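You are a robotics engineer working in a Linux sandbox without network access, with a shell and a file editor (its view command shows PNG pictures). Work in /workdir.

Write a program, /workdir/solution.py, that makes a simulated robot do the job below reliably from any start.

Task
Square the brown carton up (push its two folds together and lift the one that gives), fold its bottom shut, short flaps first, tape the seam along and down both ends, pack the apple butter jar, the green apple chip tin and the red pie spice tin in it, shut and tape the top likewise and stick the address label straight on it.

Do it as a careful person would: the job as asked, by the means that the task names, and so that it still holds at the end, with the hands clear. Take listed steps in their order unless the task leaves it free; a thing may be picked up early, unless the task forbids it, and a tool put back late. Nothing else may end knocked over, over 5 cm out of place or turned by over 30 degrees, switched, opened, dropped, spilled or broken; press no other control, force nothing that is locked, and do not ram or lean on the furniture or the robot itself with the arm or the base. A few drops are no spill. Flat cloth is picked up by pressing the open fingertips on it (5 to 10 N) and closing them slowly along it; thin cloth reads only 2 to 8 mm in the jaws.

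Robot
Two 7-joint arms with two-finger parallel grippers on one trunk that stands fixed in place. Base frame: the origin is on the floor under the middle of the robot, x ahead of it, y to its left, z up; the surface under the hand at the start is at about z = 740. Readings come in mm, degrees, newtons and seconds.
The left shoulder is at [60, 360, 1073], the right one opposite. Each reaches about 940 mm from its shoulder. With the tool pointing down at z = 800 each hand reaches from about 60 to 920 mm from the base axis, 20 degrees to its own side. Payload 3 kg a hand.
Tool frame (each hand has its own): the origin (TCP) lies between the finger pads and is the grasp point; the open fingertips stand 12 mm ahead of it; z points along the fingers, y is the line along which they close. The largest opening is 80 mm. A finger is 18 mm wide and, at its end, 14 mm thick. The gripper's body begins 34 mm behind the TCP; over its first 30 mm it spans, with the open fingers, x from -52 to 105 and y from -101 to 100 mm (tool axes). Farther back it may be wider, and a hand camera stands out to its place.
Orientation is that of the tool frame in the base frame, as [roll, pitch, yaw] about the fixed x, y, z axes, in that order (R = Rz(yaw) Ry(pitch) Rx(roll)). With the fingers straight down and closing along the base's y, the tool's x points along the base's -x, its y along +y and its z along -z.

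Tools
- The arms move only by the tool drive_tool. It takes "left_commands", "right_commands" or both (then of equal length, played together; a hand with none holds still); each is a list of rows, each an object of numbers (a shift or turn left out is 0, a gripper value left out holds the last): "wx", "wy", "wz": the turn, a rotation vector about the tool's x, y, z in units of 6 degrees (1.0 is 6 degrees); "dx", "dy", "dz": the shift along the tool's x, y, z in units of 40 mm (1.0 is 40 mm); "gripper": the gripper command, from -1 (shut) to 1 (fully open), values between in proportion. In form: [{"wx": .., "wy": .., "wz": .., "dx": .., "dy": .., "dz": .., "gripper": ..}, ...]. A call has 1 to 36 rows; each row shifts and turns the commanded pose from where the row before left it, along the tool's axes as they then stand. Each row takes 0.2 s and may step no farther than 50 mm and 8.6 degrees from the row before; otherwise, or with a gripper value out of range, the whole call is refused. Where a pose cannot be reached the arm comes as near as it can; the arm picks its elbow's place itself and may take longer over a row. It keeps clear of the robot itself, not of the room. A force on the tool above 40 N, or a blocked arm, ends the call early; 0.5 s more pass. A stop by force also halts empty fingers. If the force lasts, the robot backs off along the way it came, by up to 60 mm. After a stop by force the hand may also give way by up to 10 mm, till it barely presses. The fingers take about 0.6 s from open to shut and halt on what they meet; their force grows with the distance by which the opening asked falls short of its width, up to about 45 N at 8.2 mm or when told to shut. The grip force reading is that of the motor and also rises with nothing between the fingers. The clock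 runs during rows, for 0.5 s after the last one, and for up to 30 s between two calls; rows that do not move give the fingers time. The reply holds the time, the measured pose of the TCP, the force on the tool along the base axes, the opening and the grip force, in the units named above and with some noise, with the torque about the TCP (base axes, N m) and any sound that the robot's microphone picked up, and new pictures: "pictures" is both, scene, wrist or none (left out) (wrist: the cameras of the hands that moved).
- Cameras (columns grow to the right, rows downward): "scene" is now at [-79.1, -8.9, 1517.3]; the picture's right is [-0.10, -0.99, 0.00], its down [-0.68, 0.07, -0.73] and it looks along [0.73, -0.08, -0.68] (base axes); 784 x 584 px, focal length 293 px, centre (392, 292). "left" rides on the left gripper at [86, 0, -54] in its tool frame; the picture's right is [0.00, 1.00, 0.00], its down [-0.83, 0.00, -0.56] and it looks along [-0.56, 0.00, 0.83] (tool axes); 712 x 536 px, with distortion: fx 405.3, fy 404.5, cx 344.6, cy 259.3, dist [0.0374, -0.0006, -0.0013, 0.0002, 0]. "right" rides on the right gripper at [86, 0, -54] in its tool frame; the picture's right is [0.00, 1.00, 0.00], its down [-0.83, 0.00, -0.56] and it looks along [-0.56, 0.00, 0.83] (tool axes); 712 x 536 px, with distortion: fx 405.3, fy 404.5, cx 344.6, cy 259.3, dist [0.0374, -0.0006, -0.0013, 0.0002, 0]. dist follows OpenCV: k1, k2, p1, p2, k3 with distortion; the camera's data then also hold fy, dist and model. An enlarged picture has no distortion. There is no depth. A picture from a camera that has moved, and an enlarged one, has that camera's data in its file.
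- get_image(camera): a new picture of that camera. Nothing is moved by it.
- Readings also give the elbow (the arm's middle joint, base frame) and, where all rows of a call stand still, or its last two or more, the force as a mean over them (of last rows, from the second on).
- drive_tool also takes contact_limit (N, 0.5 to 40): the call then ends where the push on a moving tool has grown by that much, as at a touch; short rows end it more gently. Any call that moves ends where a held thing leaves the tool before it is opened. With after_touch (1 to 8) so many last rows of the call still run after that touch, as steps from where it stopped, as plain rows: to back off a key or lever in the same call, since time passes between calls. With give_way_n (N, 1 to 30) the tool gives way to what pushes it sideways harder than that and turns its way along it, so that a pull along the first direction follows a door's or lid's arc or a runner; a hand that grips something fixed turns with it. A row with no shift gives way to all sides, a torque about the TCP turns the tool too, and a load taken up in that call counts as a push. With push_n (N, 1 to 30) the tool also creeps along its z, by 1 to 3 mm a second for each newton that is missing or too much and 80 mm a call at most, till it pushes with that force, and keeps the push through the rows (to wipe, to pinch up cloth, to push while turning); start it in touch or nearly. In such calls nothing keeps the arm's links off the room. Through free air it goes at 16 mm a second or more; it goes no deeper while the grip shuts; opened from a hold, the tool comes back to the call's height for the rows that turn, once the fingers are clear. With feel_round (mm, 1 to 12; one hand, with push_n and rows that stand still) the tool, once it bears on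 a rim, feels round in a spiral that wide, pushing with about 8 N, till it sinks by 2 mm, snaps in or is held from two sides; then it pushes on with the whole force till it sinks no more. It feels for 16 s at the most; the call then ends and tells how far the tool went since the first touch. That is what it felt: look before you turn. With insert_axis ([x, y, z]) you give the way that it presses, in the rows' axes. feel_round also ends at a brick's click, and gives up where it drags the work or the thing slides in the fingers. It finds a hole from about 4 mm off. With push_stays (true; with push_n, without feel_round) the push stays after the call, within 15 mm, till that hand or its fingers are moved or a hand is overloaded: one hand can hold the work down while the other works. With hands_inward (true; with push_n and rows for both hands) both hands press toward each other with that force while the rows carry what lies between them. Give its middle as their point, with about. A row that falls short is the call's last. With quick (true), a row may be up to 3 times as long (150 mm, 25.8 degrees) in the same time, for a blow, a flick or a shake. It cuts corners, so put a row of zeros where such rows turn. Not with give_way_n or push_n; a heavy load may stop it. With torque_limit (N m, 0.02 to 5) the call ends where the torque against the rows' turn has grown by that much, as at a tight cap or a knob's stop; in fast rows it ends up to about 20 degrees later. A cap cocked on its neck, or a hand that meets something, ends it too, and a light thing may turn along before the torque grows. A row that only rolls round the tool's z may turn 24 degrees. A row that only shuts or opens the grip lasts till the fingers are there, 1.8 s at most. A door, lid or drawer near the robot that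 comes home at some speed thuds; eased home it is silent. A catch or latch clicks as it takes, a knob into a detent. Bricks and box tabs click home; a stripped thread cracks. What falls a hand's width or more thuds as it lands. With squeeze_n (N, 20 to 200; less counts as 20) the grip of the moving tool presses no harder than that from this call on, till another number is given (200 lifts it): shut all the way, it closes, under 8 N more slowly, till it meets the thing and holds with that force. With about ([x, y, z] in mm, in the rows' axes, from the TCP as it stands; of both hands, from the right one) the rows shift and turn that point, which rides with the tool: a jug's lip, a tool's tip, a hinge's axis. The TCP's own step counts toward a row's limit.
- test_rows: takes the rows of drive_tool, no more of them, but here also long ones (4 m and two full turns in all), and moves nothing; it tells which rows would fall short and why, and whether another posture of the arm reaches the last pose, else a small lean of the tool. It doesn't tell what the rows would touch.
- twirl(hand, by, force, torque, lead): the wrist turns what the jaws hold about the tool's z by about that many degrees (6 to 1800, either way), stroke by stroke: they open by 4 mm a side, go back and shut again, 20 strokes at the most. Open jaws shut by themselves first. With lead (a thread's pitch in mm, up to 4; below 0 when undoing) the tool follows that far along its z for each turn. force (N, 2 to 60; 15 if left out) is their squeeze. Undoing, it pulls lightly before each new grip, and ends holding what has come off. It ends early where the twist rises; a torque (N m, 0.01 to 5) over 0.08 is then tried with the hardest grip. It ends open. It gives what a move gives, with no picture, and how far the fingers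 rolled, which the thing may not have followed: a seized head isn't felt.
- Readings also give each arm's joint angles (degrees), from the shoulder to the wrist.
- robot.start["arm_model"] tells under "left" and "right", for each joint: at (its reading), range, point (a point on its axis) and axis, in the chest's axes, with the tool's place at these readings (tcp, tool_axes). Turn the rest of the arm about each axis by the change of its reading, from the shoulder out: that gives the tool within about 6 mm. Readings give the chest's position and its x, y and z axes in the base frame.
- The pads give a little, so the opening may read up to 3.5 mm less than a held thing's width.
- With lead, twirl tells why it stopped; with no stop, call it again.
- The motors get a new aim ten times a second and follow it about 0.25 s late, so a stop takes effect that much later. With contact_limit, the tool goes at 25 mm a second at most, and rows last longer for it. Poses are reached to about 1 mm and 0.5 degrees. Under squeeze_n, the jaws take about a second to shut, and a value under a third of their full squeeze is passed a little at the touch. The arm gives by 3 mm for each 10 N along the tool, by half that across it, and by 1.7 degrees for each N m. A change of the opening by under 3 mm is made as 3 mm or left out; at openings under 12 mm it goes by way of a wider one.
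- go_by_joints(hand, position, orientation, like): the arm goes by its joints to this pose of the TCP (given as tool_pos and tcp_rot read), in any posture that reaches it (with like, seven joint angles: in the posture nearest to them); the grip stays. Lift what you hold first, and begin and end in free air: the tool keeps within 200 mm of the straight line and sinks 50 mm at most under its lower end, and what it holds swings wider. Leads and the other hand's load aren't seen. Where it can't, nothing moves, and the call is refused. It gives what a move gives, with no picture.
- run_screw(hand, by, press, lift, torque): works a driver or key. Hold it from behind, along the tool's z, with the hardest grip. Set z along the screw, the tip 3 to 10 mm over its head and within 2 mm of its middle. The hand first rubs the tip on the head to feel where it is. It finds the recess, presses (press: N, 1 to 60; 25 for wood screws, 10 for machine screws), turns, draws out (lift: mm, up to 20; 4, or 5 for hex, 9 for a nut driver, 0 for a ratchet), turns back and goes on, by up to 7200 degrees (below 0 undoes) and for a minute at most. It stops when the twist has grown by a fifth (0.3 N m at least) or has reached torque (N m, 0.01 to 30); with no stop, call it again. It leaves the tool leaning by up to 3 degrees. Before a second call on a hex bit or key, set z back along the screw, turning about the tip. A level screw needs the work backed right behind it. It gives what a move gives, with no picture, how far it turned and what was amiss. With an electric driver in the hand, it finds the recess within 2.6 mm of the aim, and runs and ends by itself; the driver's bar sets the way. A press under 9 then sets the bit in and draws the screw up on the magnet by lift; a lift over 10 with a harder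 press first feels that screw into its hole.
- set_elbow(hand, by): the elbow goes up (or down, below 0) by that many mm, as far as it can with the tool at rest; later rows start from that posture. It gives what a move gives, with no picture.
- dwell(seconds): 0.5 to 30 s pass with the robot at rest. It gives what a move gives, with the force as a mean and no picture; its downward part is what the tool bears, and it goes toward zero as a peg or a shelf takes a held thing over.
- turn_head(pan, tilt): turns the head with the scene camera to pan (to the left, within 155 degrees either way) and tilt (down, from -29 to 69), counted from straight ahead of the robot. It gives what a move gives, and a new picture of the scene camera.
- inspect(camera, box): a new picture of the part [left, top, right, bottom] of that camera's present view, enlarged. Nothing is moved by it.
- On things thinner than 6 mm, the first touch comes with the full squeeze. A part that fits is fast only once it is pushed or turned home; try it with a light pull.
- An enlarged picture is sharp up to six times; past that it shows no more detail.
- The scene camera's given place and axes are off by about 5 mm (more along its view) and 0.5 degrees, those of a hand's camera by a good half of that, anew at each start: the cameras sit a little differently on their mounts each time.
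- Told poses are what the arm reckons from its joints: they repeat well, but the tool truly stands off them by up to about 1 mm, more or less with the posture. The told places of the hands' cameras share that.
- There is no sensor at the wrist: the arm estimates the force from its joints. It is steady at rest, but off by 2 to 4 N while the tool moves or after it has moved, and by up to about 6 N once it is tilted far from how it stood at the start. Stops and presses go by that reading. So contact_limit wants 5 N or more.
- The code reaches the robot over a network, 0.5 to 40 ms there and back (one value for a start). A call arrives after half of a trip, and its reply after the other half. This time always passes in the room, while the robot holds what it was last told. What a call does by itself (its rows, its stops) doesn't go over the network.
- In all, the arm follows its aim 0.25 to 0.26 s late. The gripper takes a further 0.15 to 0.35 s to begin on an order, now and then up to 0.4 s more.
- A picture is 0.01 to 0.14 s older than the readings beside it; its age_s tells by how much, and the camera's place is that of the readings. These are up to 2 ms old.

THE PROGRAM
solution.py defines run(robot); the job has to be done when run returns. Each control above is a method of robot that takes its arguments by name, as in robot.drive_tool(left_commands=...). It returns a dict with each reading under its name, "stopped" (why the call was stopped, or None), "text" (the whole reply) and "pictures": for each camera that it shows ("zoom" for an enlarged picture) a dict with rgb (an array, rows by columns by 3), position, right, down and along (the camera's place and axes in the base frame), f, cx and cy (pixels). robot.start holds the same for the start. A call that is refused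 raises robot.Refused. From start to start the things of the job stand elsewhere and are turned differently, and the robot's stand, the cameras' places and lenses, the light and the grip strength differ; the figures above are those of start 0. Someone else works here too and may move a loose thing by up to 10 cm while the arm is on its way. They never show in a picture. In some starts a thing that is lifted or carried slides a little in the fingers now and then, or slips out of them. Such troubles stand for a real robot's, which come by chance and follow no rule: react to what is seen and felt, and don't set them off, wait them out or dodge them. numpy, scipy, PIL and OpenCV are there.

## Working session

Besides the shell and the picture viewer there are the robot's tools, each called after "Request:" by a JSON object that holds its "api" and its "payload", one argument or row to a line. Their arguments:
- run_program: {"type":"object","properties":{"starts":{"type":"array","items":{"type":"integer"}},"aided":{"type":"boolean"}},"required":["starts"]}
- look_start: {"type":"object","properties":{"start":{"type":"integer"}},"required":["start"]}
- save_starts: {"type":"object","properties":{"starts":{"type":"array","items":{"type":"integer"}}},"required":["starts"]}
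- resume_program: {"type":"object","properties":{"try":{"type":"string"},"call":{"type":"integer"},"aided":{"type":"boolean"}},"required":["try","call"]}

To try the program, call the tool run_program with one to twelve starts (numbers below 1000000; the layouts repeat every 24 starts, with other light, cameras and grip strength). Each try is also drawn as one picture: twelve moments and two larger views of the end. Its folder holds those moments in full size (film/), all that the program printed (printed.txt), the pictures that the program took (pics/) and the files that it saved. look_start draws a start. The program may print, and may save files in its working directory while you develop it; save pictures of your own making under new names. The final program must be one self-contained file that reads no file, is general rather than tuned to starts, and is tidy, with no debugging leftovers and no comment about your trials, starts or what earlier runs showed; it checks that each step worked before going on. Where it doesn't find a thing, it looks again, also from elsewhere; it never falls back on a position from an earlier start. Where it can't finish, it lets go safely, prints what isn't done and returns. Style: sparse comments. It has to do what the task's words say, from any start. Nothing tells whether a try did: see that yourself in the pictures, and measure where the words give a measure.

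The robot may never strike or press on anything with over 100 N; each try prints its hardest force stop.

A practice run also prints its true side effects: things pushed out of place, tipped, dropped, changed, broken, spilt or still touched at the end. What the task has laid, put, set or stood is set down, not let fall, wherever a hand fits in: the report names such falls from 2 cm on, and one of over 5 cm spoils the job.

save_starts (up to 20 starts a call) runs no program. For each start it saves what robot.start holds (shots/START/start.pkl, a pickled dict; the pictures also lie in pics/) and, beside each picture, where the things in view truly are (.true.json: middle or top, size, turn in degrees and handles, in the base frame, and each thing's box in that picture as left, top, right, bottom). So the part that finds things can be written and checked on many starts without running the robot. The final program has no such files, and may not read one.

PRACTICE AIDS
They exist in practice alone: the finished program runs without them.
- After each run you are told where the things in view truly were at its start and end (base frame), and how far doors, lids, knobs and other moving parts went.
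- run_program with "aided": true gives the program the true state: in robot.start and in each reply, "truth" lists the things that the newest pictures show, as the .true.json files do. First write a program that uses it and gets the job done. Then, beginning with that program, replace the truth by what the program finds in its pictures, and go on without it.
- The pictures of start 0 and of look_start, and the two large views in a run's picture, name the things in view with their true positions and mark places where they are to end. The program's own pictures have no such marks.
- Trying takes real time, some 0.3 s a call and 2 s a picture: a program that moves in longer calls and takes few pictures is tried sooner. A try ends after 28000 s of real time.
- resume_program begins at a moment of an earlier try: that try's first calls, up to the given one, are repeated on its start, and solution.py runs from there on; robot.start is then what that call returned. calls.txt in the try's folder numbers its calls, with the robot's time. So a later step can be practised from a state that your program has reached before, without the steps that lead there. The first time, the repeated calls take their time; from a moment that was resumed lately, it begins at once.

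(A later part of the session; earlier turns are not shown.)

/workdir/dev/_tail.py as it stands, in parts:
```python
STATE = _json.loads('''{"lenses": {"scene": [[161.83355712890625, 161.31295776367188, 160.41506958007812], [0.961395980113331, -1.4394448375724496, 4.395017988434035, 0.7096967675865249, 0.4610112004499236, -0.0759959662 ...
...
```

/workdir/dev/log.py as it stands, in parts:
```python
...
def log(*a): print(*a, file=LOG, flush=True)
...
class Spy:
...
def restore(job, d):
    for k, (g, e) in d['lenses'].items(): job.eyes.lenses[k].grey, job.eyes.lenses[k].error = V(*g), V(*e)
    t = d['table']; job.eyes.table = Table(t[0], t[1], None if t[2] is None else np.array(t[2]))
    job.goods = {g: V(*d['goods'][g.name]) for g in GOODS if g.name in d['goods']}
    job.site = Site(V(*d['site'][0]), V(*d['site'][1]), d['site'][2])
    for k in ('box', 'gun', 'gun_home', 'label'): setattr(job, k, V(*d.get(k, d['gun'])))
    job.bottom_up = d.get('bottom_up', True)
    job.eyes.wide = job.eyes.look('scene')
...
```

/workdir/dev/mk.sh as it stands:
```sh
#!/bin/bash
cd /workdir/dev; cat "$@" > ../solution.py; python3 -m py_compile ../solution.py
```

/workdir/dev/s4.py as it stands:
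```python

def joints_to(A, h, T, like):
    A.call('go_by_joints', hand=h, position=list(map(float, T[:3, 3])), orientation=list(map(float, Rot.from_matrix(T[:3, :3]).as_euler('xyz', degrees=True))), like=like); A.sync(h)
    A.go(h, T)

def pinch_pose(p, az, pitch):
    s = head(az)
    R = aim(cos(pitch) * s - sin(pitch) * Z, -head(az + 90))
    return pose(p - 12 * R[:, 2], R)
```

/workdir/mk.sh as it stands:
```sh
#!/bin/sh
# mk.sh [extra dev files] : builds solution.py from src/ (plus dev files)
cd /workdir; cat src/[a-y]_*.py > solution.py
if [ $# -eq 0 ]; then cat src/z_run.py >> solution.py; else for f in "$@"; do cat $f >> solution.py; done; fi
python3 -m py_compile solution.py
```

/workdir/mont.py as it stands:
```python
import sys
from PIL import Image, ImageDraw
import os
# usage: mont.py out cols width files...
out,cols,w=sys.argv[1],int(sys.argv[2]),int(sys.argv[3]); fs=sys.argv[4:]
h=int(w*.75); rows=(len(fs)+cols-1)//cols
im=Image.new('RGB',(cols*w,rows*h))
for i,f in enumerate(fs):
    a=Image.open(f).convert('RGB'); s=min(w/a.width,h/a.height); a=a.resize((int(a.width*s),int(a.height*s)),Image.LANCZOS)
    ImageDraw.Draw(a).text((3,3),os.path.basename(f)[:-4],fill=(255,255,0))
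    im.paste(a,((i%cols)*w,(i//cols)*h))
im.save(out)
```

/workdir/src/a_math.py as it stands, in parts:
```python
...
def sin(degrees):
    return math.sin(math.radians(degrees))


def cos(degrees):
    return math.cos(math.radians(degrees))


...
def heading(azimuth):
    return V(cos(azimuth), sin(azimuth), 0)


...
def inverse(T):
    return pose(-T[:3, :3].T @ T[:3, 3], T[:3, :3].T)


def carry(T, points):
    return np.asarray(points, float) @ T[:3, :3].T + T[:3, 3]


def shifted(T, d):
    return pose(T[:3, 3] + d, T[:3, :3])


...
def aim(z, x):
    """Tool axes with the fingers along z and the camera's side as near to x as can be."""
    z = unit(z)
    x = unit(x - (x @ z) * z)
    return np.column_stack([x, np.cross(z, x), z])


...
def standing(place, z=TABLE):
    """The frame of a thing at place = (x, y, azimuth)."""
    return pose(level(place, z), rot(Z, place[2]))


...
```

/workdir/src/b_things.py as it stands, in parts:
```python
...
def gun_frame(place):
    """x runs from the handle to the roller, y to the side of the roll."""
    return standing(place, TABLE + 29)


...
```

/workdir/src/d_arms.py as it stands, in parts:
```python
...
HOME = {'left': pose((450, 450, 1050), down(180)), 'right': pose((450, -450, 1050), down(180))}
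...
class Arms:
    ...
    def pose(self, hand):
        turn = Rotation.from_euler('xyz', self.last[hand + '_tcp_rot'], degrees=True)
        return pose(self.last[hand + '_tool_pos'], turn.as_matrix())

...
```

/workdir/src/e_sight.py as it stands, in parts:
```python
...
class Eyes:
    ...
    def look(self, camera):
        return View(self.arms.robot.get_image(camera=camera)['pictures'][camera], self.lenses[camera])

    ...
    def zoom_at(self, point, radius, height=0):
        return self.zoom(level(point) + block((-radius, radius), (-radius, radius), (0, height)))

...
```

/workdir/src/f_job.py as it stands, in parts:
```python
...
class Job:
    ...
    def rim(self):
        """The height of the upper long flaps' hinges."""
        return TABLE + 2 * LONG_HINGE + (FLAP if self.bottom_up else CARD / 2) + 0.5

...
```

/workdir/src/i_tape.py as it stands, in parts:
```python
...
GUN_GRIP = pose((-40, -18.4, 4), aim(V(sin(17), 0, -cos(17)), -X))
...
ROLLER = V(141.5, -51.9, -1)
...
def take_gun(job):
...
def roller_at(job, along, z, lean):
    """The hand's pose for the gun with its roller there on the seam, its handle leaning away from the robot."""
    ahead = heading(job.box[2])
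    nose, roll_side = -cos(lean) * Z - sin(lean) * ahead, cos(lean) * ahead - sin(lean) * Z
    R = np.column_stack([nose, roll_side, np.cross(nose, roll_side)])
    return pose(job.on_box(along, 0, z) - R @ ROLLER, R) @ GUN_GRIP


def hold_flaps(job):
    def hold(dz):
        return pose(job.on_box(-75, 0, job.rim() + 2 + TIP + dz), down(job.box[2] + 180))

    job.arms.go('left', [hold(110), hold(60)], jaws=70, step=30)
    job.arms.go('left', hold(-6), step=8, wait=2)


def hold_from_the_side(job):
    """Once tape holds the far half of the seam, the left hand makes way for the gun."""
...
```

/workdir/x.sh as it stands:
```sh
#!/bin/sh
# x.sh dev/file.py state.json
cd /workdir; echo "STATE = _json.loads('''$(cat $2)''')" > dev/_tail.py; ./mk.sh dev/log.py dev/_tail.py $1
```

```bash
cd /workdir && cut -c1-330 runs/044_start0/log.txt | grep -v "^  File\|^    [a-z~^]" | sed -n 18,110p
```

```text
146 [286.7] drive fold_flaps:1173>fold_short:1114 |r p708.6,-12.9,1007.6 F-0.8,-0.6,0.5 o0.0 g34 q24,33,0,84,22,57,-78 
147 [288.0] drive fold_flaps:1173>fold_short:1115 |r p709.5,-13.4,993.9 F-1.2,-0.3,6.7 o0.0 g35 q24,34,1,85,22,56,-78 
148 [290.8] drive fold_flaps:1173>fold_short:1116 |r p674.0,-13.3,987.5 F-0.6,-1.4,7.7 o0.0 g35 q27,29,-0,93,18,53,-75 
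149 [295.1] drive fold_flaps:1173>fold_short:1117 |r p641.7,-10.6,902.9 F-2.7,-0.4,6.6 o0.0 g35 q36,34,-6,96,5,50,-64 
150 [297.7] drive fold_flaps:1173>fold_short:1118 |r p655.0,-11.9,982.5 F-1.4,-0.4,-0.5 o0.0 g34 q32,28,-4,94,10,56,-68 
151 [302.2] drive fold_flaps:1173>fold_short:1119 |r p451.9,-449.4,1050.5 F-0.3,-0.1,1.2 o0.0 g35 q9,-26,-20,147,-11,58,-4 
152 [302.2] inspe _logged_box:1515>locate_box:778 back B=-1.2 [602.0, -60.0, 861.0] 1.0 90
153 [305.7] drive locate_box:788>look_over:689 |l p518.5,9.9,1149.5 F-0.1,-0.4,-0.1 o79.7 g0 q24,3,14,103,-0,74,39 
154 [305.7] get_i locate_box:788>look_over:690 back B=-1.2 front T=1.0 left B=57.5 left wall=87.4 right B=58.6 right wall=87.4 [602.0, -60.0, 861.0] 1.0 90
155 [309.0] drive locate_box:790>home:638 |l p450.1,449.9,1050.7 F-0.5,-0.3,-0.7 o79.7 g0 q5,-25,-17,147,-8,58,-6 
      box standing [603.5  12.    1.3] [57.3 -1.1 64.   0.6 87.7]
156 [314.1] drive fold_flaps:1175>fold_right_long:1150 |l p601.4,44.3,975.9 F-0.8,-1.4,-0.7 o79.7 g0 q32,19,-2,107,1,54,-59 |r p605.7,-72.4,1012.9 F-1.4,0.1,-0.5 o0.0 g35 q45,13,-24,116,42,50,-96 
157 [316.2] drive fold_flaps:1175>fold_right_long:1151 |l p601.8,44.4,923.2 F-0.6,0.9,4.0 o79.4 g0 q32,24,-2,109,1,48,-59 
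158 [318.0] drive fold_flaps:1175>fold_right_long:1152 |r p605.6,-73.3,991.3 F-3.2,-0.5,4.0 o0.0 g35 q44,14,-23,116,44,48,-98 
159 [320.1] drive fold_flaps:1175>fold_right_long:1153 |r p605.2,-30.3,982.9 F-0.9,-2.6,7.2 o0.0 g34 q42,17,-18,115,58,48,-106 
160 [324.9] drive fold_flaps:1175>fold_right_long:1154 |l p449.8,450.0,1050.7 F-0.7,-0.6,0.5 o79.7 g0 q4,-26,-17,147,-8,58,-7 
161 [328.4] drive fold_flaps:1175>fold_right_long:1155 |r p604.4,1.5,929.8 F-0.3,-1.7,5.6 o0.0 g35 q40,25,-13,112,69,46,-115 
162 [332.2] drive fold_right_long:1156>leave_long:1138 |r p604.4,-29.1,1020.0 F-1.7,-1.0,-0.6 o0.0 g35 q41,14,-17,114,54,50,-102 
163 [335.7] drive fold_right_long:1156>leave_long:1139 |r p450.6,-450.5,1050.1 F-0.8,-0.2,-0.9 o0.0 g35 q8,-26,-20,147,-10,58,-4 
164 [335.7] inspe _logged_box:1515>locate_box:778 back B=-1.4 [604.0, -48.0, 861.0] 1.0 90
165 [339.2] drive locate_box:788>look_over:689 |l p519.8,21.5,1149.4 F-0.3,0.4,-0.2 o79.7 g0 q23,2,14,105,-0,73,38 
166 [339.2] get_i locate_box:788>look_over:690 back B=-1.4 front B=43.8 left B=88.4 left wall=87.3 right B=83.4 right wall=87.3 [604.0, -48.0, 861.0] 1.0 90
167 [342.4] drive locate_box:790>home:638 |l p449.6,449.7,1050.1 F-0.7,-0.2,-1.0 o79.7 g0 q4,-26,-16,147,-8,58,-7 
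      box standing [605.7  24.5   1.4] [61.5 -0.6 72.4 43.3 87.1]
168 [346.2] drive fold_flaps:1177>fold_left_long:1161 |l p605.5,108.9,1008.9 F-1.4,-0.7,0.2 o0.0 g35 q34,10,-15,120,40,48,-96 
169 [347.6] drive fold_flaps:1177>fold_left_long:1162 |l p605.4,108.9,991.5 F-0.5,-0.4,0.5 o0.0 g35 q34,11,-15,120,42,46,-97 
170 [352.5] drive fold_flaps:1177>fold_left_long:1163 |l p608.2,34.7,931.0 F-1.2,-1.7,6.5 o0.0 g35 q34,22,-10,116,68,44,-116 
171 [355.5] drive fold_left_long:1164>leave_long:1138 |l p606.4,66.0,1021.7 F-0.9,-1.3,0.0 o0.0 g35 q34,11,-13,118,53,48,-102 
172 [358.8] drive fold_left_long:1164>leave_long:1139 |l p450.8,451.0,1050.4 F-0.1,0.0,-0.5 o0.0 g34 q2,-25,-14,147,-7,58,-8 
173 [358.8] inspe _logged_box:1515>locate_box:778 back B=41.5 front B=37.5 [611.0, -68.0, 861.0] 2.0 90
174 [362.4] drive locate_box:788>look_over:689 |l p526.5,1.5,1149.8 F-0.1,-0.7,-0.4 o79.9 g0 q21,5,17,101,-2,74,40 
175 [362.4] get_i locate_box:788>look_over:690 back B=41.5 back T=1.1 front B=37.5 left B=85.8 left wall=89.9 right B=85.9 right wall=89.9 [611.0, -68.0, 861.0] 2.0 90
176 [365.8] drive locate_box:790>home:638 |l p450.3,450.5,1051.6 F-0.4,-0.3,0.1 o79.9 g0 q2,-25,-14,147,-7,58,-8 
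      box standing [608.4   3.8   1.8] [65.3 41.6 67.  38.  90.2]
== fold1 done, call 176, t=366 box [608.4   3.8   1.8]
177 [365.8] inspe search:724>zoom_across:686 back B=41.5 front B=37.5 [611.0, -68.0, 861.0] 2.0 90
178 [368.6] drive take_gun:1230>locate_gun:1192 |r p666.4,-535.5,882.3 F-1.7,1.4,-0.1 o49.7 g0 q3,26,-18,121,28,20,-30 
179 [368.6] get_i take_gun:1230>locate_gun:1193 back B=41.5 [611.0, -68.0, 861.0] 2.0 90
180 [370.6] drive take_gun:1235>grip_gun:1201 |r p691.9,-539.7,815.1 F-0.4,0.0,0.4 o49.7 g0 q-2,37,-13,113,32,16,-33 
181 [373.0] drive take_gun:1235>grip_gun:1202 |r p691.5,-540.0,773.4 F-1.9,1.1,0.5 o49.7 g0 q-4,42,-9,111,34,12,-35 
182 [374.4] drive take_gun:1235>grip_gun:1204 |r p691.4,-540.0,773.4 F-3.0,1.7,1.7 o22.1 g45 q-4,42,-9,111,34,12,-35 
183 [376.9] drive tape_seam:1309>take_gun:1236 |r p692.4,-539.5,893.1 F-1.1,-0.1,-4.3 o22.1 g45 q2,28,-18,115,25,23,-28 
184 [381.1] drive tape_seam:1310>hold_flaps:1266 |l p536.4,1.8,984.9 F-0.4,0.9,0.2 o70.1 g0 q23,14,15,114,-4,53,42 
185 [383.8] drive tape_seam:1310>hold_flaps:1267 |l p536.8,0.5,926.6 F-1.8,-0.7,14.4 o69.1 g0 q24,19,14,116,-6,45,43 
186 [389.9] drive tape_seam:1311>run_tape:1292 |r p809.3,5.7,1156.1 F-2.8,-0.9,-4.7 o22.1 g45 q13,52,2,46,73,77,90 
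187 [392.3] drive tape_seam:1311>run_tape:1293 |r p793.8,4.2,1036.2 F-2.5,-0.9,-4.6 o22.1 g45 q14,52,0,62,78,73,75 
188 [394.2] drive tape_seam:1311>run_tape:1294 |r p770.6,3.3,1037.2 F1.7,-0.5,-4.6 o22.1 g45 q14,46,1,72,79,71,71 
189 [398.1] drive tape_seam:1311>run_tape:1295 |r p793.6,4.5,1090.5 F-2.4,-1.0,-5.5 o22.1 g45 q13,52,1,56,75,78,91 
190 [401.0] drive tape_seam:1311>run_tape:1296 |r p708.3,1.6,1091.4 F-1.0,-1.5,2.2 o22.1 g45 q15,32,0,87,80,74,80 heard: rip, rip
191 [402.4] drive run_tape:1297>hold_from_the_side:1279 |l p536.3,2.3,944.3 F-0.6,-0.5,-0.2 o70.1 g0 q23,17,14,116,-5,48,43 
192 [407.2] drive run_tape:1297>hold_from_the_side:1280 |l p619.2,54.8,952.3 F-1.9,-2.1,1.1 o60.0 g0 q13,20,9,116,62,43,-114 
193 [409.0] drive run_tape:1297>hold_from_the_side:1282 |l p619.4,55.0,928.1 F-3.6,-0.3,9.8 o59.8 g0 q15,22,7,116,66,42,-118 
194 [412.1] drive tape_seam:1311>run_tape:1298 |r p587.8,-1.6,1090.3 F-2.9,-1.0,-4.2 o22.1 g45 q17,13,3,115,84,70,72 heard: rip, rip
195 [417.6] drive tape_seam:1311>run_tape:1299 |r p368.3,-9.5,1046.3 F-1.2,-1.6,-4.1 o22.1 g45 q24,-20,14,160,127,56,-22 
196 [420.4] drive tape_seam:1311>run_tape:1300 |r p367.5,-9.1,973.0 F-3.2,-1.2,-3.6 o22.1 g45 q22,-7,14,160,131,62,-35 
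197 [422.7] drive tape_seam:1311>run_tape:1301 |r p416.7,-7.5,1010.0 F-12.2,-1.8,0.1 o22.1 g45 q21,-7,11,151,116,57,-2 
198 [425.9] drive tape_seam:1311>run_tape:1302 |r p459.2,-5.7,1138.2 F-1.7,-1.8,-4.4 o22.1 g45 q20,-15,8,140,95,57,42 
199 [430.0] drive tape_seam:1311>run_tape:1304 |l p449.6,449.9,1050.4 F0.5,0.0,-0.3 o60.0 g0 q-18,-24,4,147,2,58,-14 
200 [431.6] drive tape_seam:1311>run_tape:1305 |r p598.5,-1.0,1181.8 F-2.0,-0.8,-4.4 o22.1 g44 q15,7,4,110,81,68,72 heard: snap
201 [438.1] drive tape_seam:1312>put_gun_down:1241 |r p692.0,-539.6,798.1 F-1.2,0.8,-4.1 o22.1 g44 q-9,38,-5,113,22,13,-26 
202 [440.0] drive tape_seam:1312>put_gun_down:1242 |r p692.6,-539.8,773.9 F-1.4,0.5,-3.3 o22.1 g45 q-10,42,-4,112,22,11,-27 
203 [441.3] drive tape_seam:1312>put_gun_down:1243 |r p692.6,-539.8,774.0 F-1.7,0.5,0.1 o49.9 g0 q-10,42,-4,112,22,11,-27 
204 [442.7] drive tape_seam:1312>put_gun_down:1244 |r p692.2,-539.5,873.4 F-0.6,-1.0,-1.2 o49.9 g0 q-6,29,-9,115,18,20,-23 
205 [445.6] drive locate_box:777>home:638 |r p451.4,-450.0,1050.7 F-0.7,0.3,0.6 o49.9 g0 q1,-25,-13,147,-7,58,-8 
206 [445.6] inspe _logged_box:1515>locate_box:778  [624.0, -66.0, 861.0] 6.0 90
207 [449.2] drive locate_box:788>look_over:689 |l p536.9,-2.8,1147.2 F0.4,0.7,-0.1 o79.9 g0 q3,9,37,98,-5,75,47 
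208 [449.2] get_i locate_box:788>look_over:690 back B=90.3 front B=90.3 front T=1.0 left B=90.0 left wall=89.9 right B=90.0 right wall=89.9 [624.0, -66.0, 861.0] 6.0 90
209 [452.4] drive locate_box:790>home:638 |l p450.3,450.5,1049.7 F-1.1,0.1,-0.9 o79.9 g0 q-18,-24,4,147,2,57,-14 
210 [453.8] go_by home:641>swing:620 |l p449.6,449.6,1050.1 F-0.1,-0.6,-0.7 o79.9 g0 q5,-26,-17,147,-9,58,-6 
      box standing [617.2   6.1   5.7] [93.  85.9 90.  86.3 90.1]
== tape1 done, call 210, t=454 box [617.2   6.1   5.7]
211 [458.4] drive run_stages:1522>tip_on_end:1332 |l p540.8,139.3,981.0 F-2.5,-2.6,1.5 o34.1 g0 q13,16,-11,136,99,89,28 |r p569.3,-139.9,979.8 F-1.9,-2.1,-0.6 o34.1 g0 q5,24,-4,123,87,94,33 
212 [459.9] drive run_stages:1522>tip_on_end:1333 |l p544.3,99.8,891.1 F-2.5,-2.4,0.7 o34.1 g0 q16,30,-8,130,105,90,20 |r p565.6,-100.7,889.5 F-3.2,-1.3,-1.1 o34.1 g0 q8,36,-3,119,91,91,25 
213 [461.6] drive run_stages:1522>tip_on_end:1334 |l p547.3,85.1,891.6 F-4.9,8.4,5.1 o33.8 g0 q16,30,-7,129,106,88,21 |r p564.9,-86.1,889.8 F-1.4,-11.6,0.7 o34.1 g0 q9,36,-2,119,92,90,26 
214 [465.8] drive run_stages:1522>tip_on_end:1336 |l p649.3,179.7,944.2 F-3.4,4.9,2.1 o34.3 g0 q8,34,-11,114,97,93,113 |r p664.8,8.2,944.6 F-1.2,-8.4,-0.9 o34.3 g1 q4,44,15,96,90,77,119 right hand out of reach, approached as far as the arm can: row 18 (row 18: joint 7 at its end (1 is at the shoulder); short by 3.0 mm and 1.0 de
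FAILED tip at call 214: a pose was out of reach
Traceback (most recent call last):
<run_path>.Trouble: a pose was out of reach
```

View /workdir/runs/044_start0/film.png

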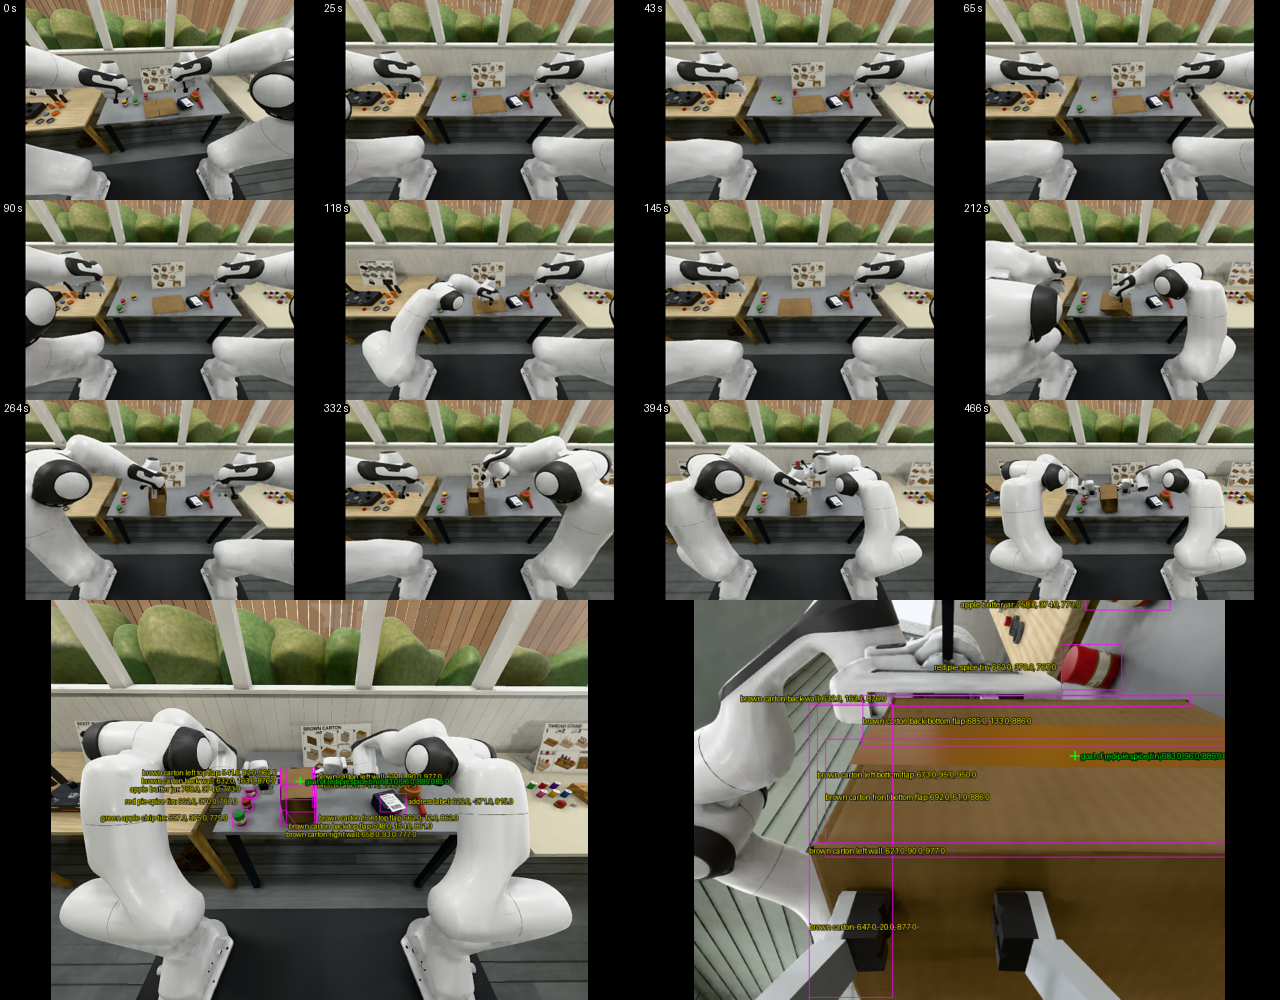

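```bash
cd /workdir && ls runs/044_start0/pics | tail -8; python3 mont.py v/a.png 2 700 $(ls runs/044_start0/pics/*.png | tail -2); grep -n "def tape" -A48 dev/s2.py dev/s3.py dev/s4.py dev/r.py | grep -v "^--" | cut -c1-220 | tail -60
```

```text
212_zoom.json
212_zoom.png
214_right.json
214_right.png
245_zoom.json
245_zoom.png
247_left.json
247_left.png
dev/s3.py:99:def tape(A, c, az, H):
dev/s3.py-100-    top = H + 1.75
dev/s3.py-101-    s, b = head(az), head(az + 90)
dev/s3.py-102-    def P(a, z, l=15): return gun_at(c, az, a, z, l) @ GR
dev/s3.py-103-    A.go('right', [shifted(A.aimed['right'], 200 * Z), P(150, top + 65)], step=30, turn=6)
dev/s3.py-104-    A.go('right', P(135, top - 55), step=20, wait=2); st(A, 'beside', ['right']); t = angles(A).get('red tape gun'); print(t, (A.pose('right') @ inv(GR))[:3, 3])
dev/s3.py-105-    A.go('right', P(111, top - 55), step=5, wait=2); st(A, 'wall')
dev/s3.py-106-    A.go('right', [P(111, top - 20)] + [P(103.75 + 8 * cos(x), top + 10 * sin(x)) for x in (0, 30, 60, 90)], step=6)
dev/s3.py-107-    A.go('right', P(20, top + 10), step=8, wait=1); st(A, 'top')
dev/s3.py-108-    L = A.aimed['left']
dev/s3.py-109-    R = aim(-sin(45) * b - cos(45) * Z, b)
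dev/s3.py-110-    def side(z): return touching(R, flat(c, top + z) + 48 * b + 10 * s, Z, 0)
dev/s3.py-111-    A.go('left', shifted(L, 25 * Z), step=8)
dev/s3.py-112-    A.go('left', [shifted(L, 40 * Z + 60 * b - 20 * s), shifted(L, 60 * Z + 160 * b - 20 * s), shifted(side(60), 110 * b), side(25)], grip=60)
dev/s3.py-113-    A.go('left', side(-4), step=8, wait=2); st(A, 'side hold'); print(A.last['left_elbow'])
dev/s3.py-114-    A.go('right', P(-100, top + 10), step=10)
dev/s3.py-115-    A.go('right', [P(-103.75 - 9 * sin(x), top + 10 * cos(x), 15 - x * 73 / 90) for x in np.linspace(0, 90, 7)], step=12, turn=5); st(A, 'corner')
dev/s3.py-116-    A.go('right', P(-112.5, top - 73, -58), step=8, wait=1); st(A, 'down'); print(A.last['right_joint angles'])
dev/s3.py-117-    A.go('right', P(-113.5, top - 73, -35), turn=3, wait=2); st(A, 'cut')
dev/s3.py-118-    A.go('right', [P(-135, top - 68, -35), P(-135, top + 40, -15)], step=15, turn=4); st(A, 'off')
dev/s3.py-119-    L = A.aimed['left']
dev/s3.py-120-    A.go('left', [shifted(L, 30 * Z), shifted(L, 80 * Z + 80 * b), HOME['left']])
dev/s3.py-121-    A.go('right', P(-60, top + 90, 5), step=30, turn=6)
dev/s3.py-122-
dev/s3.py-123-def put_gun(A, T):
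dev/s3.py-124-    A.go('right', [shifted(T, 300 * Z), shifted(T, 20 * Z)], step=30, turn=6)
dev/s3.py-125-    A.go('right', shifted(T, 1 * Z), step=5, wait=2); st(A, 'down', ['right'])
dev/s3.py-126-    A.move(grip={'right': 50}, wait=1)
dev/s3.py-127-    A.go('right', [shifted(T, 100 * Z), HOME['right']])
```

View /workdir/v/a.png

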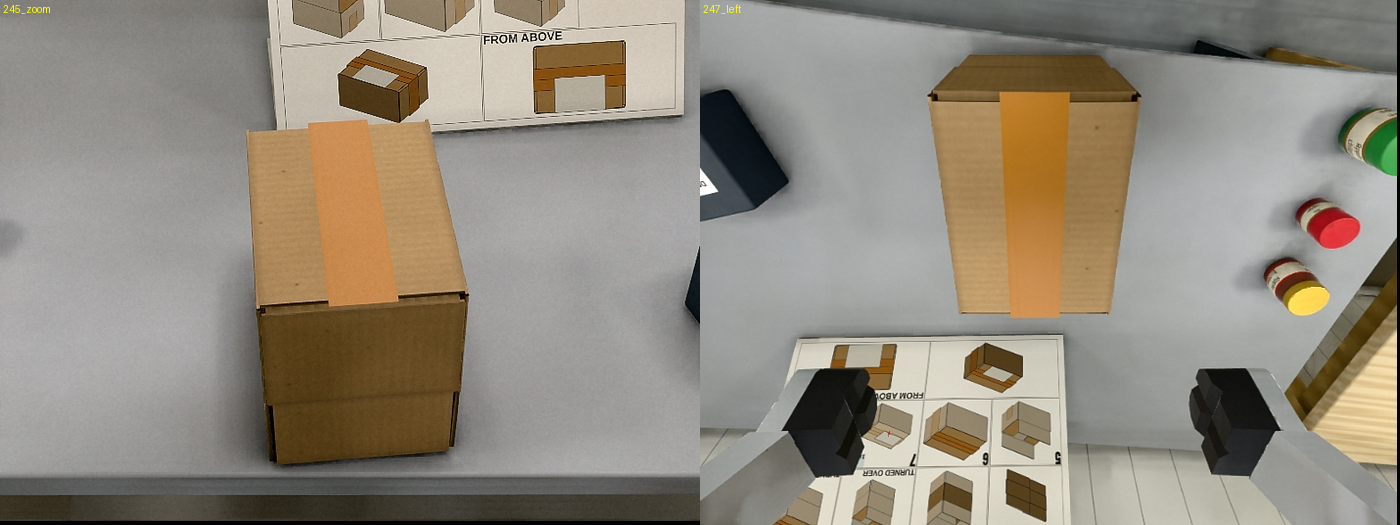

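```bash
cd /workdir && grep -v "^ *[a-z]* [a-z]* [BT]" runs/037_start*/printed.txt | cut -c1-330 | tail -42; grep -n "def gun_at" -B3 -A12 dev/s3.py; grep -n "^GR" dev/s3.py
```

```text
[551.3] at gun |r p691.1,-399.6,781.7 F0.0,-1.8,0.9 o50 g0
[555.0] slid |r p699.3,-449.2,782.1 F0.7,-4.0,0.8 o22 g30
[ 740.7 -424.2  769. ]
[559.7] at gun |r p704.7,-447.7,773.0 F0.5,-0.8,0.1 o50 g0
[-0.07, 0.06, -0.1] {'name': 'red tape gun', 'centre': [742.0, -423.0, 769.0], 'size': [307.0, 125.0, 58.0], 'yaw': 10.0, 'tilt': 0, 'foot_top_z': [740.0, 798.0], 'handles': [[653.0, -457.0, 769.0]]}
[561.0] gripped |r p704.3,-447.9,773.2 F-0.6,-2.2,1.3 o22 g30
[563.5] lifted |r p704.7,-447.8,892.6 F0.2,-0.9,-2.8 o22 g30
{'name': 'red tape gun', 'centre': [742.0, -424.0, 889.0], 'size': [307.0, 125.0, 58.0], 'yaw': 10.0, 'tilt': 0, 'foot_top_z': [859.0, 918.0], 'handles': [[653.0, -457.0, 888.0]]} [ 741.2 -424.2  888.6]
[572.8] beside |r p799.9,27.2,956.6 F0.8,-2.4,-2.5 o22 g30
{'name': 'red tape gun', 'centre': [807.0, 29.0, 913.0], 'size': [307.0, 125.0, 58.0], 'yaw': 162.0, 'tilt': 90, 'foot_top_z': [748.0, 1077.0], 'handles': [[814.0, 27.0, 1007.0]]} [806.9  29.2 913.6]
[574.8] wall |l p526.7,121.3,857.1 F-2.1,1.6,12.2 o69 g0 |r p778.1,34.3,956.7 F4.1,-3.3,-4.9 o22 g30
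[580.8] top |l p526.7,121.3,856.9 F-1.8,1.5,11.8 o70 g0 |r p689.9,63.0,1022.5 F0.7,-2.5,0.5 o22 g30 heard: rip, rip
[588.5] side hold |l p620.0,142.8,859.0 F-5.4,1.3,15.6 o60 g0 |r p690.4,63.4,1022.8 F0.7,-1.4,-0.4 o22 g30
[293.0, 312.8, 1297.2]
   !! text: right hand out of reach, approached as far as the arm can: row 17 (row 17: joint 5 at its end (1 is at the shoulder); short by 8.0 mm and 2.0 degrees)
[596.3] corner |l p620.7,142.6,859.1 F-3.6,0.1,15.1 o60 g0 |r p427.7,149.5,1021.9 F1.7,-1.6,-4.6 o22 g30 right hand out of reach, approached as far as the arm can: row 17 (row 17: joint 5 at its end (1 is at the shoulder); short by 8.0 mm and 2.0 degrees)
   !! text: right hand out of reach, approached as far as the arm can: row 4 (row 4: joint 5 at its end (1 is at the shoulder); short by 5.0 mm and 1.0 degrees)
[599.2] down |l p621.0,142.7,859.1 F-0.8,-1.6,13.3 o60 g0 |r p413.4,154.5,1000.9 F-1.7,-1.7,-3.2 o22 g30 right hand out of reach, approached as far as the arm can: row 4 (row 4: joint 5 at its end (1 is at the shoulder); short by 5.0 mm and 1.0 degrees) heard: rip
[132.7, 39.3, -78.1, 133.1, 163.6, 45.5, 11.9]
   !! text: right hand out of reach, approached as far as the arm can: row 1 (row 1: joint 5 at its end (1 is at the shoulder); short by 28.0 mm and 0.0 degrees)
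[600.0] cut |l p621.0,142.7,859.1 F-1.8,-1.1,14.2 o60 g0 |r p413.8,153.9,997.7 F-1.4,-1.0,-4.6 o22 g30 right hand out of reach, approached as far as the arm can: row 1 (row 1: joint 5 at its end (1 is at the shoulder); short by 28.0 mm and 0.0 degrees)
   !! text: right hand out of reach, approached as far as the arm can: row 1 (row 1: joint 5 at its end (1 is at the shoulder); short by 12.0 mm and 0.0 degrees)
[600.7] off |l p621.0,142.7,859.1 F-1.1,-1.4,13.4 o60 g0 |r p414.1,154.3,995.7 F-1.2,-1.4,-3.0 o22 g30 right hand out of reach, approached as far as the arm can: row 1 (row 1: joint 5 at its end (1 is at the shoulder); short by 12.0 mm and 0.0 degrees)
[616.6] down |r p706.4,-450.1,778.9 F1.2,-0.2,-2.5 o22 g30
1-
2-ROLLER = V(141.5, -50.5, -1)
3:def gun_at(c, az, a, z, lean):
4-    s = head(az)
5-    u, v = -cos(lean) * Z - sin(lean) * s, cos(lean) * s - sin(lean) * Z
6-    R = np.column_stack([u, v, np.cross(u, v)])
7-    return pose(flat(c, z) + a * s - R @ ROLLER, R)
8-
9-def tip(A, c, az, size, grip, roll, shift):
10-    """Turns the carton a quarter over, its top going away. grip: (along, up) from the middle of its foot."""
11-    s, b = head(az), head(az + 90)
12-    ahead, up = size / 2 - grip[0], grip[1]
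13-    def hands(legs, off):
14-        return [[pose(flat(c, TABLE + z) + (grip[0] + shift * t) * s + side * (85.5 + off) * b, rot(b, phi + roll) @ aim(-side * b, Z))
15-                 for phi, z, t in legs] for side in (1, -1)]
79:GR = pose(V(-40, -17, 4), aim(V(sin(17), 0, -cos(17)), -X))
```

```bash
cd /workdir && ls dev; for r in 025 026 027; do echo "--- $r"; grep "^\[" runs/${r}_start*/printed.txt | cut -c1-250 | tail -22; done; ls runs/026_start*/ runs/026_start*/pics | head -60
```

```text
_tail.py
base.py
dbg.py
e1.py
e2.py
e3.py
e4.py
log.py
mk.sh
r.py
r_full.py
s1.py
s2.py
s3.py
s4.py
stages.py
survey.py
x1.py
x2.py
--- 025
[225.6] press |l p540.5,137.4,926.5 F-6.0,1.6,18.2 o69 g0 |r p691.9,-398.9,889.7 F0.3,-2.9,-4.0 o22 g30 stops so far: 1, the hardest at 40 N
[232.9] air |l p540.7,137.5,926.5 F-4.9,1.2,17.8 o69 g0 |r p822.7,29.3,1145.8 F0.6,-2.3,-4.6 o22 g30 stops so far: 1, the hardest at 40 N
[235.0] beside |l p540.7,137.5,926.5 F-5.2,1.7,18.0 o69 g0 |r p808.3,34.4,1036.0 F0.4,-0.7,-3.1 o22 g30 stops so far: 1, the hardest at 40 N
[236.8] a 119 |l p540.7,137.6,926.5 F-5.2,1.7,18.1 o69 g0 |r p792.7,39.6,1036.3 F0.9,-3.6,-5.0 o22 g29 stops so far: 1, the hardest at 40 N
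[237.9] a 116 |l p540.8,137.5,926.5 F-5.3,1.7,18.1 o69 g0 |r p790.7,40.6,1036.5 F2.4,-2.4,-4.3 o22 g30 stops so far: 1, the hardest at 40 N
[239.1] a 113 |l p540.7,137.5,926.4 F-5.5,1.5,18.2 o69 g0 |r p788.7,40.6,1036.0 F5.3,-2.4,-4.3 o22 g30 heard: rip stops so far: 1, the hardest at 40 N
[240.2] a 110 |l p540.8,137.5,926.4 F-5.4,1.8,18.1 o69 g0 |r p786.3,41.4,1036.3 F6.0,-3.1,-3.9 o22 g30 stops so far: 1, the hardest at 40 N
[240.2] wall |l p540.8,137.5,926.4 F-5.4,1.8,18.1 o69 g0 |r p786.3,41.4,1036.3 F6.0,-3.1,-3.9 o22 g30 stops so far: 1, the hardest at 40 N
[242.1] up |l p540.8,137.5,926.4 F-5.5,1.7,18.2 o69 g0 |r p786.7,41.1,1061.4 F3.9,-4.6,-4.7 o22 g30 heard: rip stops so far: 1, the hardest at 40 N
[244.8] corner |l p540.8,137.5,926.4 F-5.0,1.6,18.0 o69 g0 |r p779.4,44.8,1093.0 F3.4,-3.4,0.1 o22 g30 heard: rip stops so far: 1, the hardest at 40 N
[247.0] top |l p540.8,137.5,926.4 F-4.6,1.4,17.6 o69 g0 |r p747.1,56.4,1093.2 F2.4,-1.9,2.8 o22 g30 heard: rip stops so far: 1, the hardest at 40 N
[249.8] top |l p540.8,137.5,926.4 F-4.6,1.4,17.5 o69 g0 |r p700.1,73.8,1092.6 F2.4,-1.8,2.6 o22 g30 heard: rip, rip stops so far: 1, the hardest at 40 N
['address label', 'apple butter jar', 'brown carton', 'brown carton back bottom flap', 'brown carton back top flap', 'brown carton back wall', 'brown carton front bottom flap', 'brown carton front top flap', 'brown carton left bottom flap', 'brown ca
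--- 026
[251.6] left off |l p539.8,137.9,945.0 F-0.1,0.0,-1.4 o70 g0 |r p700.0,73.7,1092.7 F1.8,-1.9,0.8 o22 g30
[258.6] side hold |l p616.7,161.7,929.0 F-1.3,-0.6,12.1 o60 g0 |r p699.9,73.5,1092.9 F1.5,-0.4,-0.7 o22 g30
[261.9] end |l p616.7,161.8,929.0 F-1.4,-0.4,12.3 o60 g0 |r p587.1,114.6,1091.6 F2.7,-0.8,-4.7 o22 g30 heard: rip, rip
[268.1] corner |l p617.1,161.9,929.1 F-1.5,-0.6,12.1 o60 g0 |r p359.1,197.5,1024.2 F-0.7,-1.8,-3.9 o22 g30 right hand out of reach, approached as far as the arm can: row 25 (row 25: joint 5 at its end (1 is at the shoulder); short by 8.0 mm and 2.0 d
[270.5] down |l p617.0,162.0,929.1 F-0.6,-0.6,11.4 o60 g0 |r p355.6,198.7,973.6 F0.3,-1.2,-4.9 o22 g30 heard: rip
[272.3] lean -60 |l p617.0,162.0,929.1 F-0.8,-0.6,11.4 o60 g0 |r p374.5,192.1,998.5 F0.7,-1.0,-5.3 o22 g30
[274.0] lean -50 |l p617.0,162.0,929.1 F-0.7,-0.5,11.4 o60 g0 |r p397.9,184.1,1019.8 F0.7,-2.0,-4.2 o22 g30
[275.7] lean -40 |l p617.0,162.1,929.1 F-0.8,-0.5,11.4 o60 g0 |r p424.2,173.8,1035.4 F1.6,-2.2,-6.2 o22 g30 heard: snap
[277.4] lean -30 |l p617.0,162.0,929.1 F0.0,-0.7,11.0 o60 g0 |r p451.1,164.3,1047.4 F-4.9,-0.6,-0.6 o22 g29
--- 027
[280.0] off |l p617.1,162.3,929.1 F-0.3,-0.5,11.0 o60 g0 |r p485.4,151.3,1143.6 F-0.2,-2.1,-4.5 o22 g30 the left forearm leant on something, up to 5 N
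[295.5] above |l p451.0,450.0,1052.6 F-0.7,1.8,0.4 o60 g0 |r p684.2,-396.4,772.7 F-1.7,-4.4,0.4 o22 g30 STOP stopped in row 14 (right hand): the force on the tool passed its limit at 67 N (the readings are from after the stop); the commanded pose is 
[296.9] down |l p451.0,449.7,1052.7 F-0.8,1.0,-0.2 o60 g0 |r p691.5,-399.5,773.5 F-1.1,-2.2,-1.3 o22 g30
runs/026_start3/:
calls.txt
film
film.png
pics
printed.txt
q0.png
q1.png
q2.png
q3.png
q4.png
solution.py

runs/026_start3/pics:
182_zoom.json
182_zoom.png
183_scene.json
183_scene.png
185_scene.json
185_scene.png
187_zoom.json
187_zoom.png
188_left.json
188_left.png
191_scene.json
191_scene.png
193_scene.json
193_scene.png
195_scene.json
195_scene.png
196_zoom.json
196_zoom.png
198_scene.json
198_scene.png
199_zoom.json
199_zoom.png
204_zoom.json
204_zoom.png
```

```bash
cd /workdir && tail -45 runs/026_start3/solution.py | cut -c1-200; python3 mont.py v/a.png 3 520 runs/026_start3/q[0-4].png runs/026_start3/pics/204_zoom.png
```

```text
    return pose(V(*t['centre']), rot(Z, t['yaw']))

GRIP = pose(V(-40, -17, 0), aim(-Z, -X))
def take_gun(A, G):
    T = G @ GRIP
    A.go('right', [shifted(T, 130 * Z), shifted(T, 50 * Z)], grip=50)
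    A.go('right', T, step=12, wait=1); st(A, 'at gun', ['right'])
    A.move(grip={'right': 0}, wait=3); st(A, 'gripped', ['right'])
    A.go('right', shifted(T, 120 * Z), step=15, wait=2); st(A, 'lifted', ['right'])

ROLLER = V(141.5, -50.5, -1)
def gun_at(c, az, a, z, lean):
    s = head(az)
    u, v = -cos(lean) * Z - sin(lean) * s, cos(lean) * s - sin(lean) * Z
    R = np.column_stack([u, v, np.cross(u, v)])
    return pose(flat(c, z) + a * s - R @ ROLLER, R)
def run(robot):
    A = Arms(robot)
    A.scene = robot.get_image(camera='scene')['pictures']['scene']
    c, az, H = V(608.7, 111.6, 740), -20, 913
    top = H + 1.75
    s, b = head(az), head(az + 90)
    GR = pose(V(-41, -17, 3.6), aim(-Z, -X))
    def P(a, z, l=15): return gun_at(c, az, a, z, l) @ GR
    A.aimed['right'] = P(20, top + 10)
    A.aimed['left'] = shifted(A.aimed['left'], -5.5 * Z)
    def gun(tag):
        st(A, tag); print('   tq', A.last['right_torque']); t = angles(A).get('red tape gun'); G = A.pose('right') @ inv(GR)
        print('   gun', t and V(*t['centre']) - G[:3, 3])
    L = A.aimed['left']
    A.go('left', shifted(L, 25 * Z), step=8, wait=2); gun('left off')
    R = aim(-sin(45) * b - cos(45) * Z, b)
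    def side(z): return touching(R, flat(c, top + z) + 48 * b - 10 * s, Z, 0)
    A.go('left', [shifted(L, 40 * Z + 60 * b - 20 * s), shifted(L, 60 * Z + 160 * b - 20 * s), shifted(side(60), 110 * b)], grip=60)
    zoom(A, flat(c, 930), 70, 'q0')
    save('q1.png', robot.get_image(camera='left')['pictures']['left']['rgb'])
    A.go('left', [side(25)]); A.go('left', side(-4), step=8, wait=2); gun('side hold')
    A.go('right', P(-100, top + 10), step=10, wait=2); gun('end')
    A.go('right', [P(-103.75 - 9 * sin(x), top + 10 * cos(x), 15 - x * 85 / 90) for x in np.linspace(0, 90, 7)], step=12, turn=5, wait=2); gun('corner')
    zoom(A, flat(c, 930) - 100 * s, 70, 'q2')
    A.go('right', P(-112.5, top - 50, -70), step=8, wait=2); gun('down')
    zoom(A, flat(c, 930) - 100 * s, 70, 'q3')
    for l in (-60, -50, -40, -30):
        A.go('right', P(-113.5, top - 50, l), turn=3, wait=2); st(A, f'lean {l}'); print('   tq', A.last['right_torque'])
    zoom(A, flat(c, 930) - 100 * s, 70, 'q4')
```

View /workdir/v/a.png

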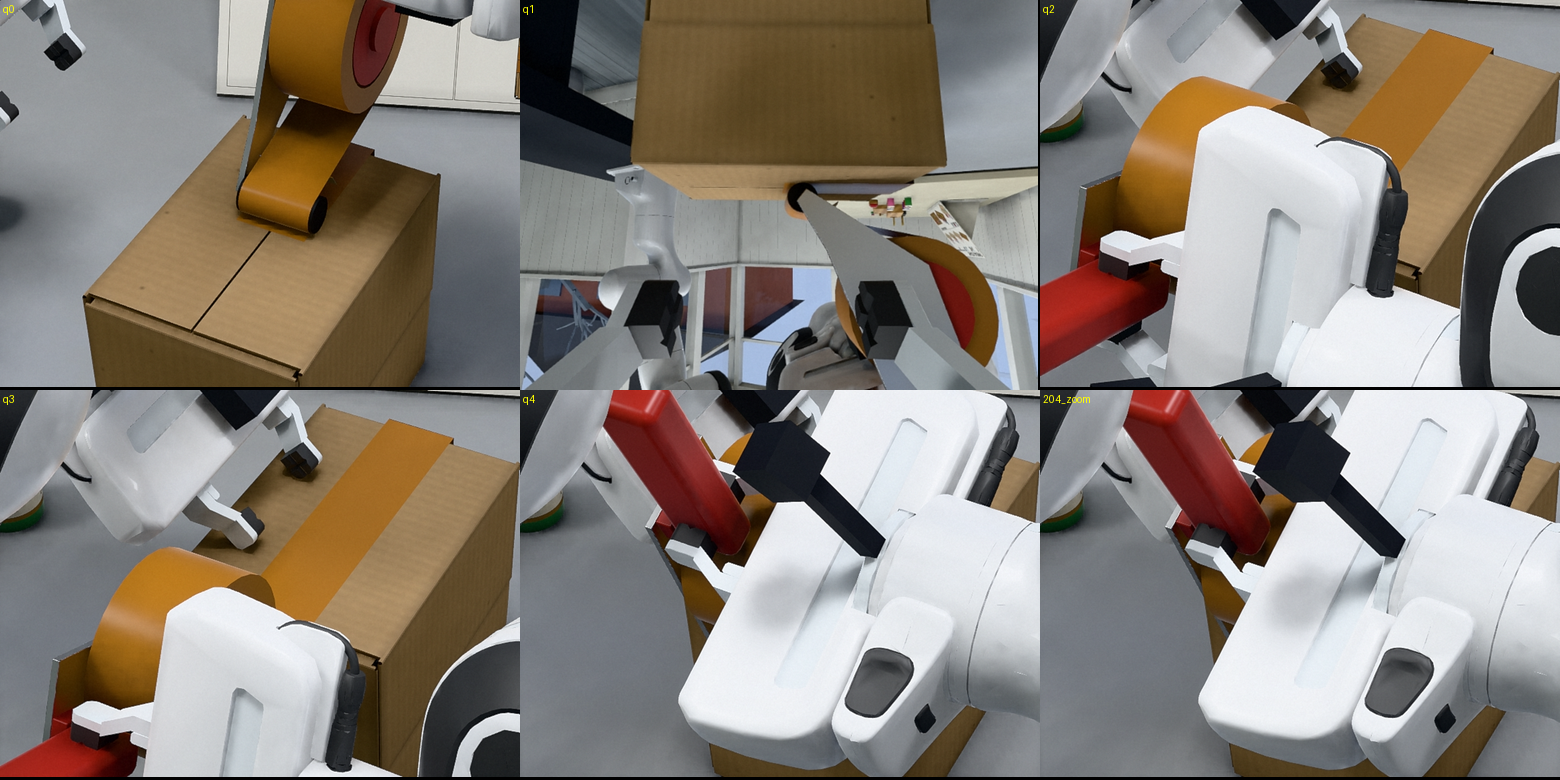

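```bash
cd /workdir && cat > dev/x3.py <<'E'
BASE = STATE['call']
FAR, NEAR, CUT = 15, -70, -38
def run(robot):
    spy = Spy(robot); job = Job(spy); restore(job, STATE); arms = job.arms
    take_gun(job); hold_flaps(job)
    top = job.rim() + 1.75
    def at(along, dz, lean): return roller_at(job, along, top + dz, lean)
    def go(*way, **k):
        arms.go('right', list(way), **k); log('     tq', arms.last['right_torque'], 'roller', carry(inverse(standing(job.box, top)) @ arms.pose('right') @ inverse(GUN_GRIP), ROLLER))
    go(shifted(arms.aimed['right'], 200 * Z), at(150, 65, FAR), step=30, turn=6)
    go(at(135, -55, FAR), step=20, wait=2)
    for a in (119, 116, 113, 110): go(at(a, -55, FAR), step=5, wait=2)
    job.eyes.look('right')
    go(at(110, -20, FAR), step=6, wait=2)
    go(*[at(103.75 + 7 * cos(a), 9 * sin(a), FAR + a * (15 - FAR) / 90) for a in (0, 30, 60, 90)], step=6, wait=2)
    go(at(20, 9, 15), step=8, wait=2)
    job.eyes.look('right'); job.eyes.look('left')
    hold_from_the_side(job)
    go(at(-40, 9, 15), step=10, wait=2)
    go(at(-100, 9, 15), step=10, wait=2)
    for a in range(15, 91, 15): go(at(-103.75 - 8 * sin(a), 9 * cos(a), 15 + a * (NEAR - 15) / 90), step=12, turn=5, wait=2)
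    for z in (-20, -45, -73): go(at(-111.5, z, NEAR), step=8, wait=2)
    for l in np.linspace(NEAR, CUT, 5)[1:]: go(at(-113, -73, l), turn=3, wait=2)
    go(at(-135, -68, CUT), at(-135, 40, -15), step=15, turn=4)
    T = arms.aimed['left']
    arms.go('left', [shifted(T, 30 * Z), shifted(T, 80 * Z + 80 * heading(job.box[2] + 90)), HOME['left']], step=30)
    arms.go('right', at(-60, 90, 5), step=30, turn=6)
    arms.go('right', shifted(gun_frame(job.gun) @ GUN_GRIP, 280 * Z), step=30, turn=6)
    job.eyes.zoom_at(job.box, 150, 260)
    R = aim(sin(30) * X - cos(30) * Z, Y)
    arms.go('left', [pose((700, 250, 1000), R), pose((830, 150, 930), R)], jaws=80, wait=2); job.eyes.look('left')
E
./x.sh dev/x3.py runs/044_start0/state_fold1.json
```

```text
(no output)
```

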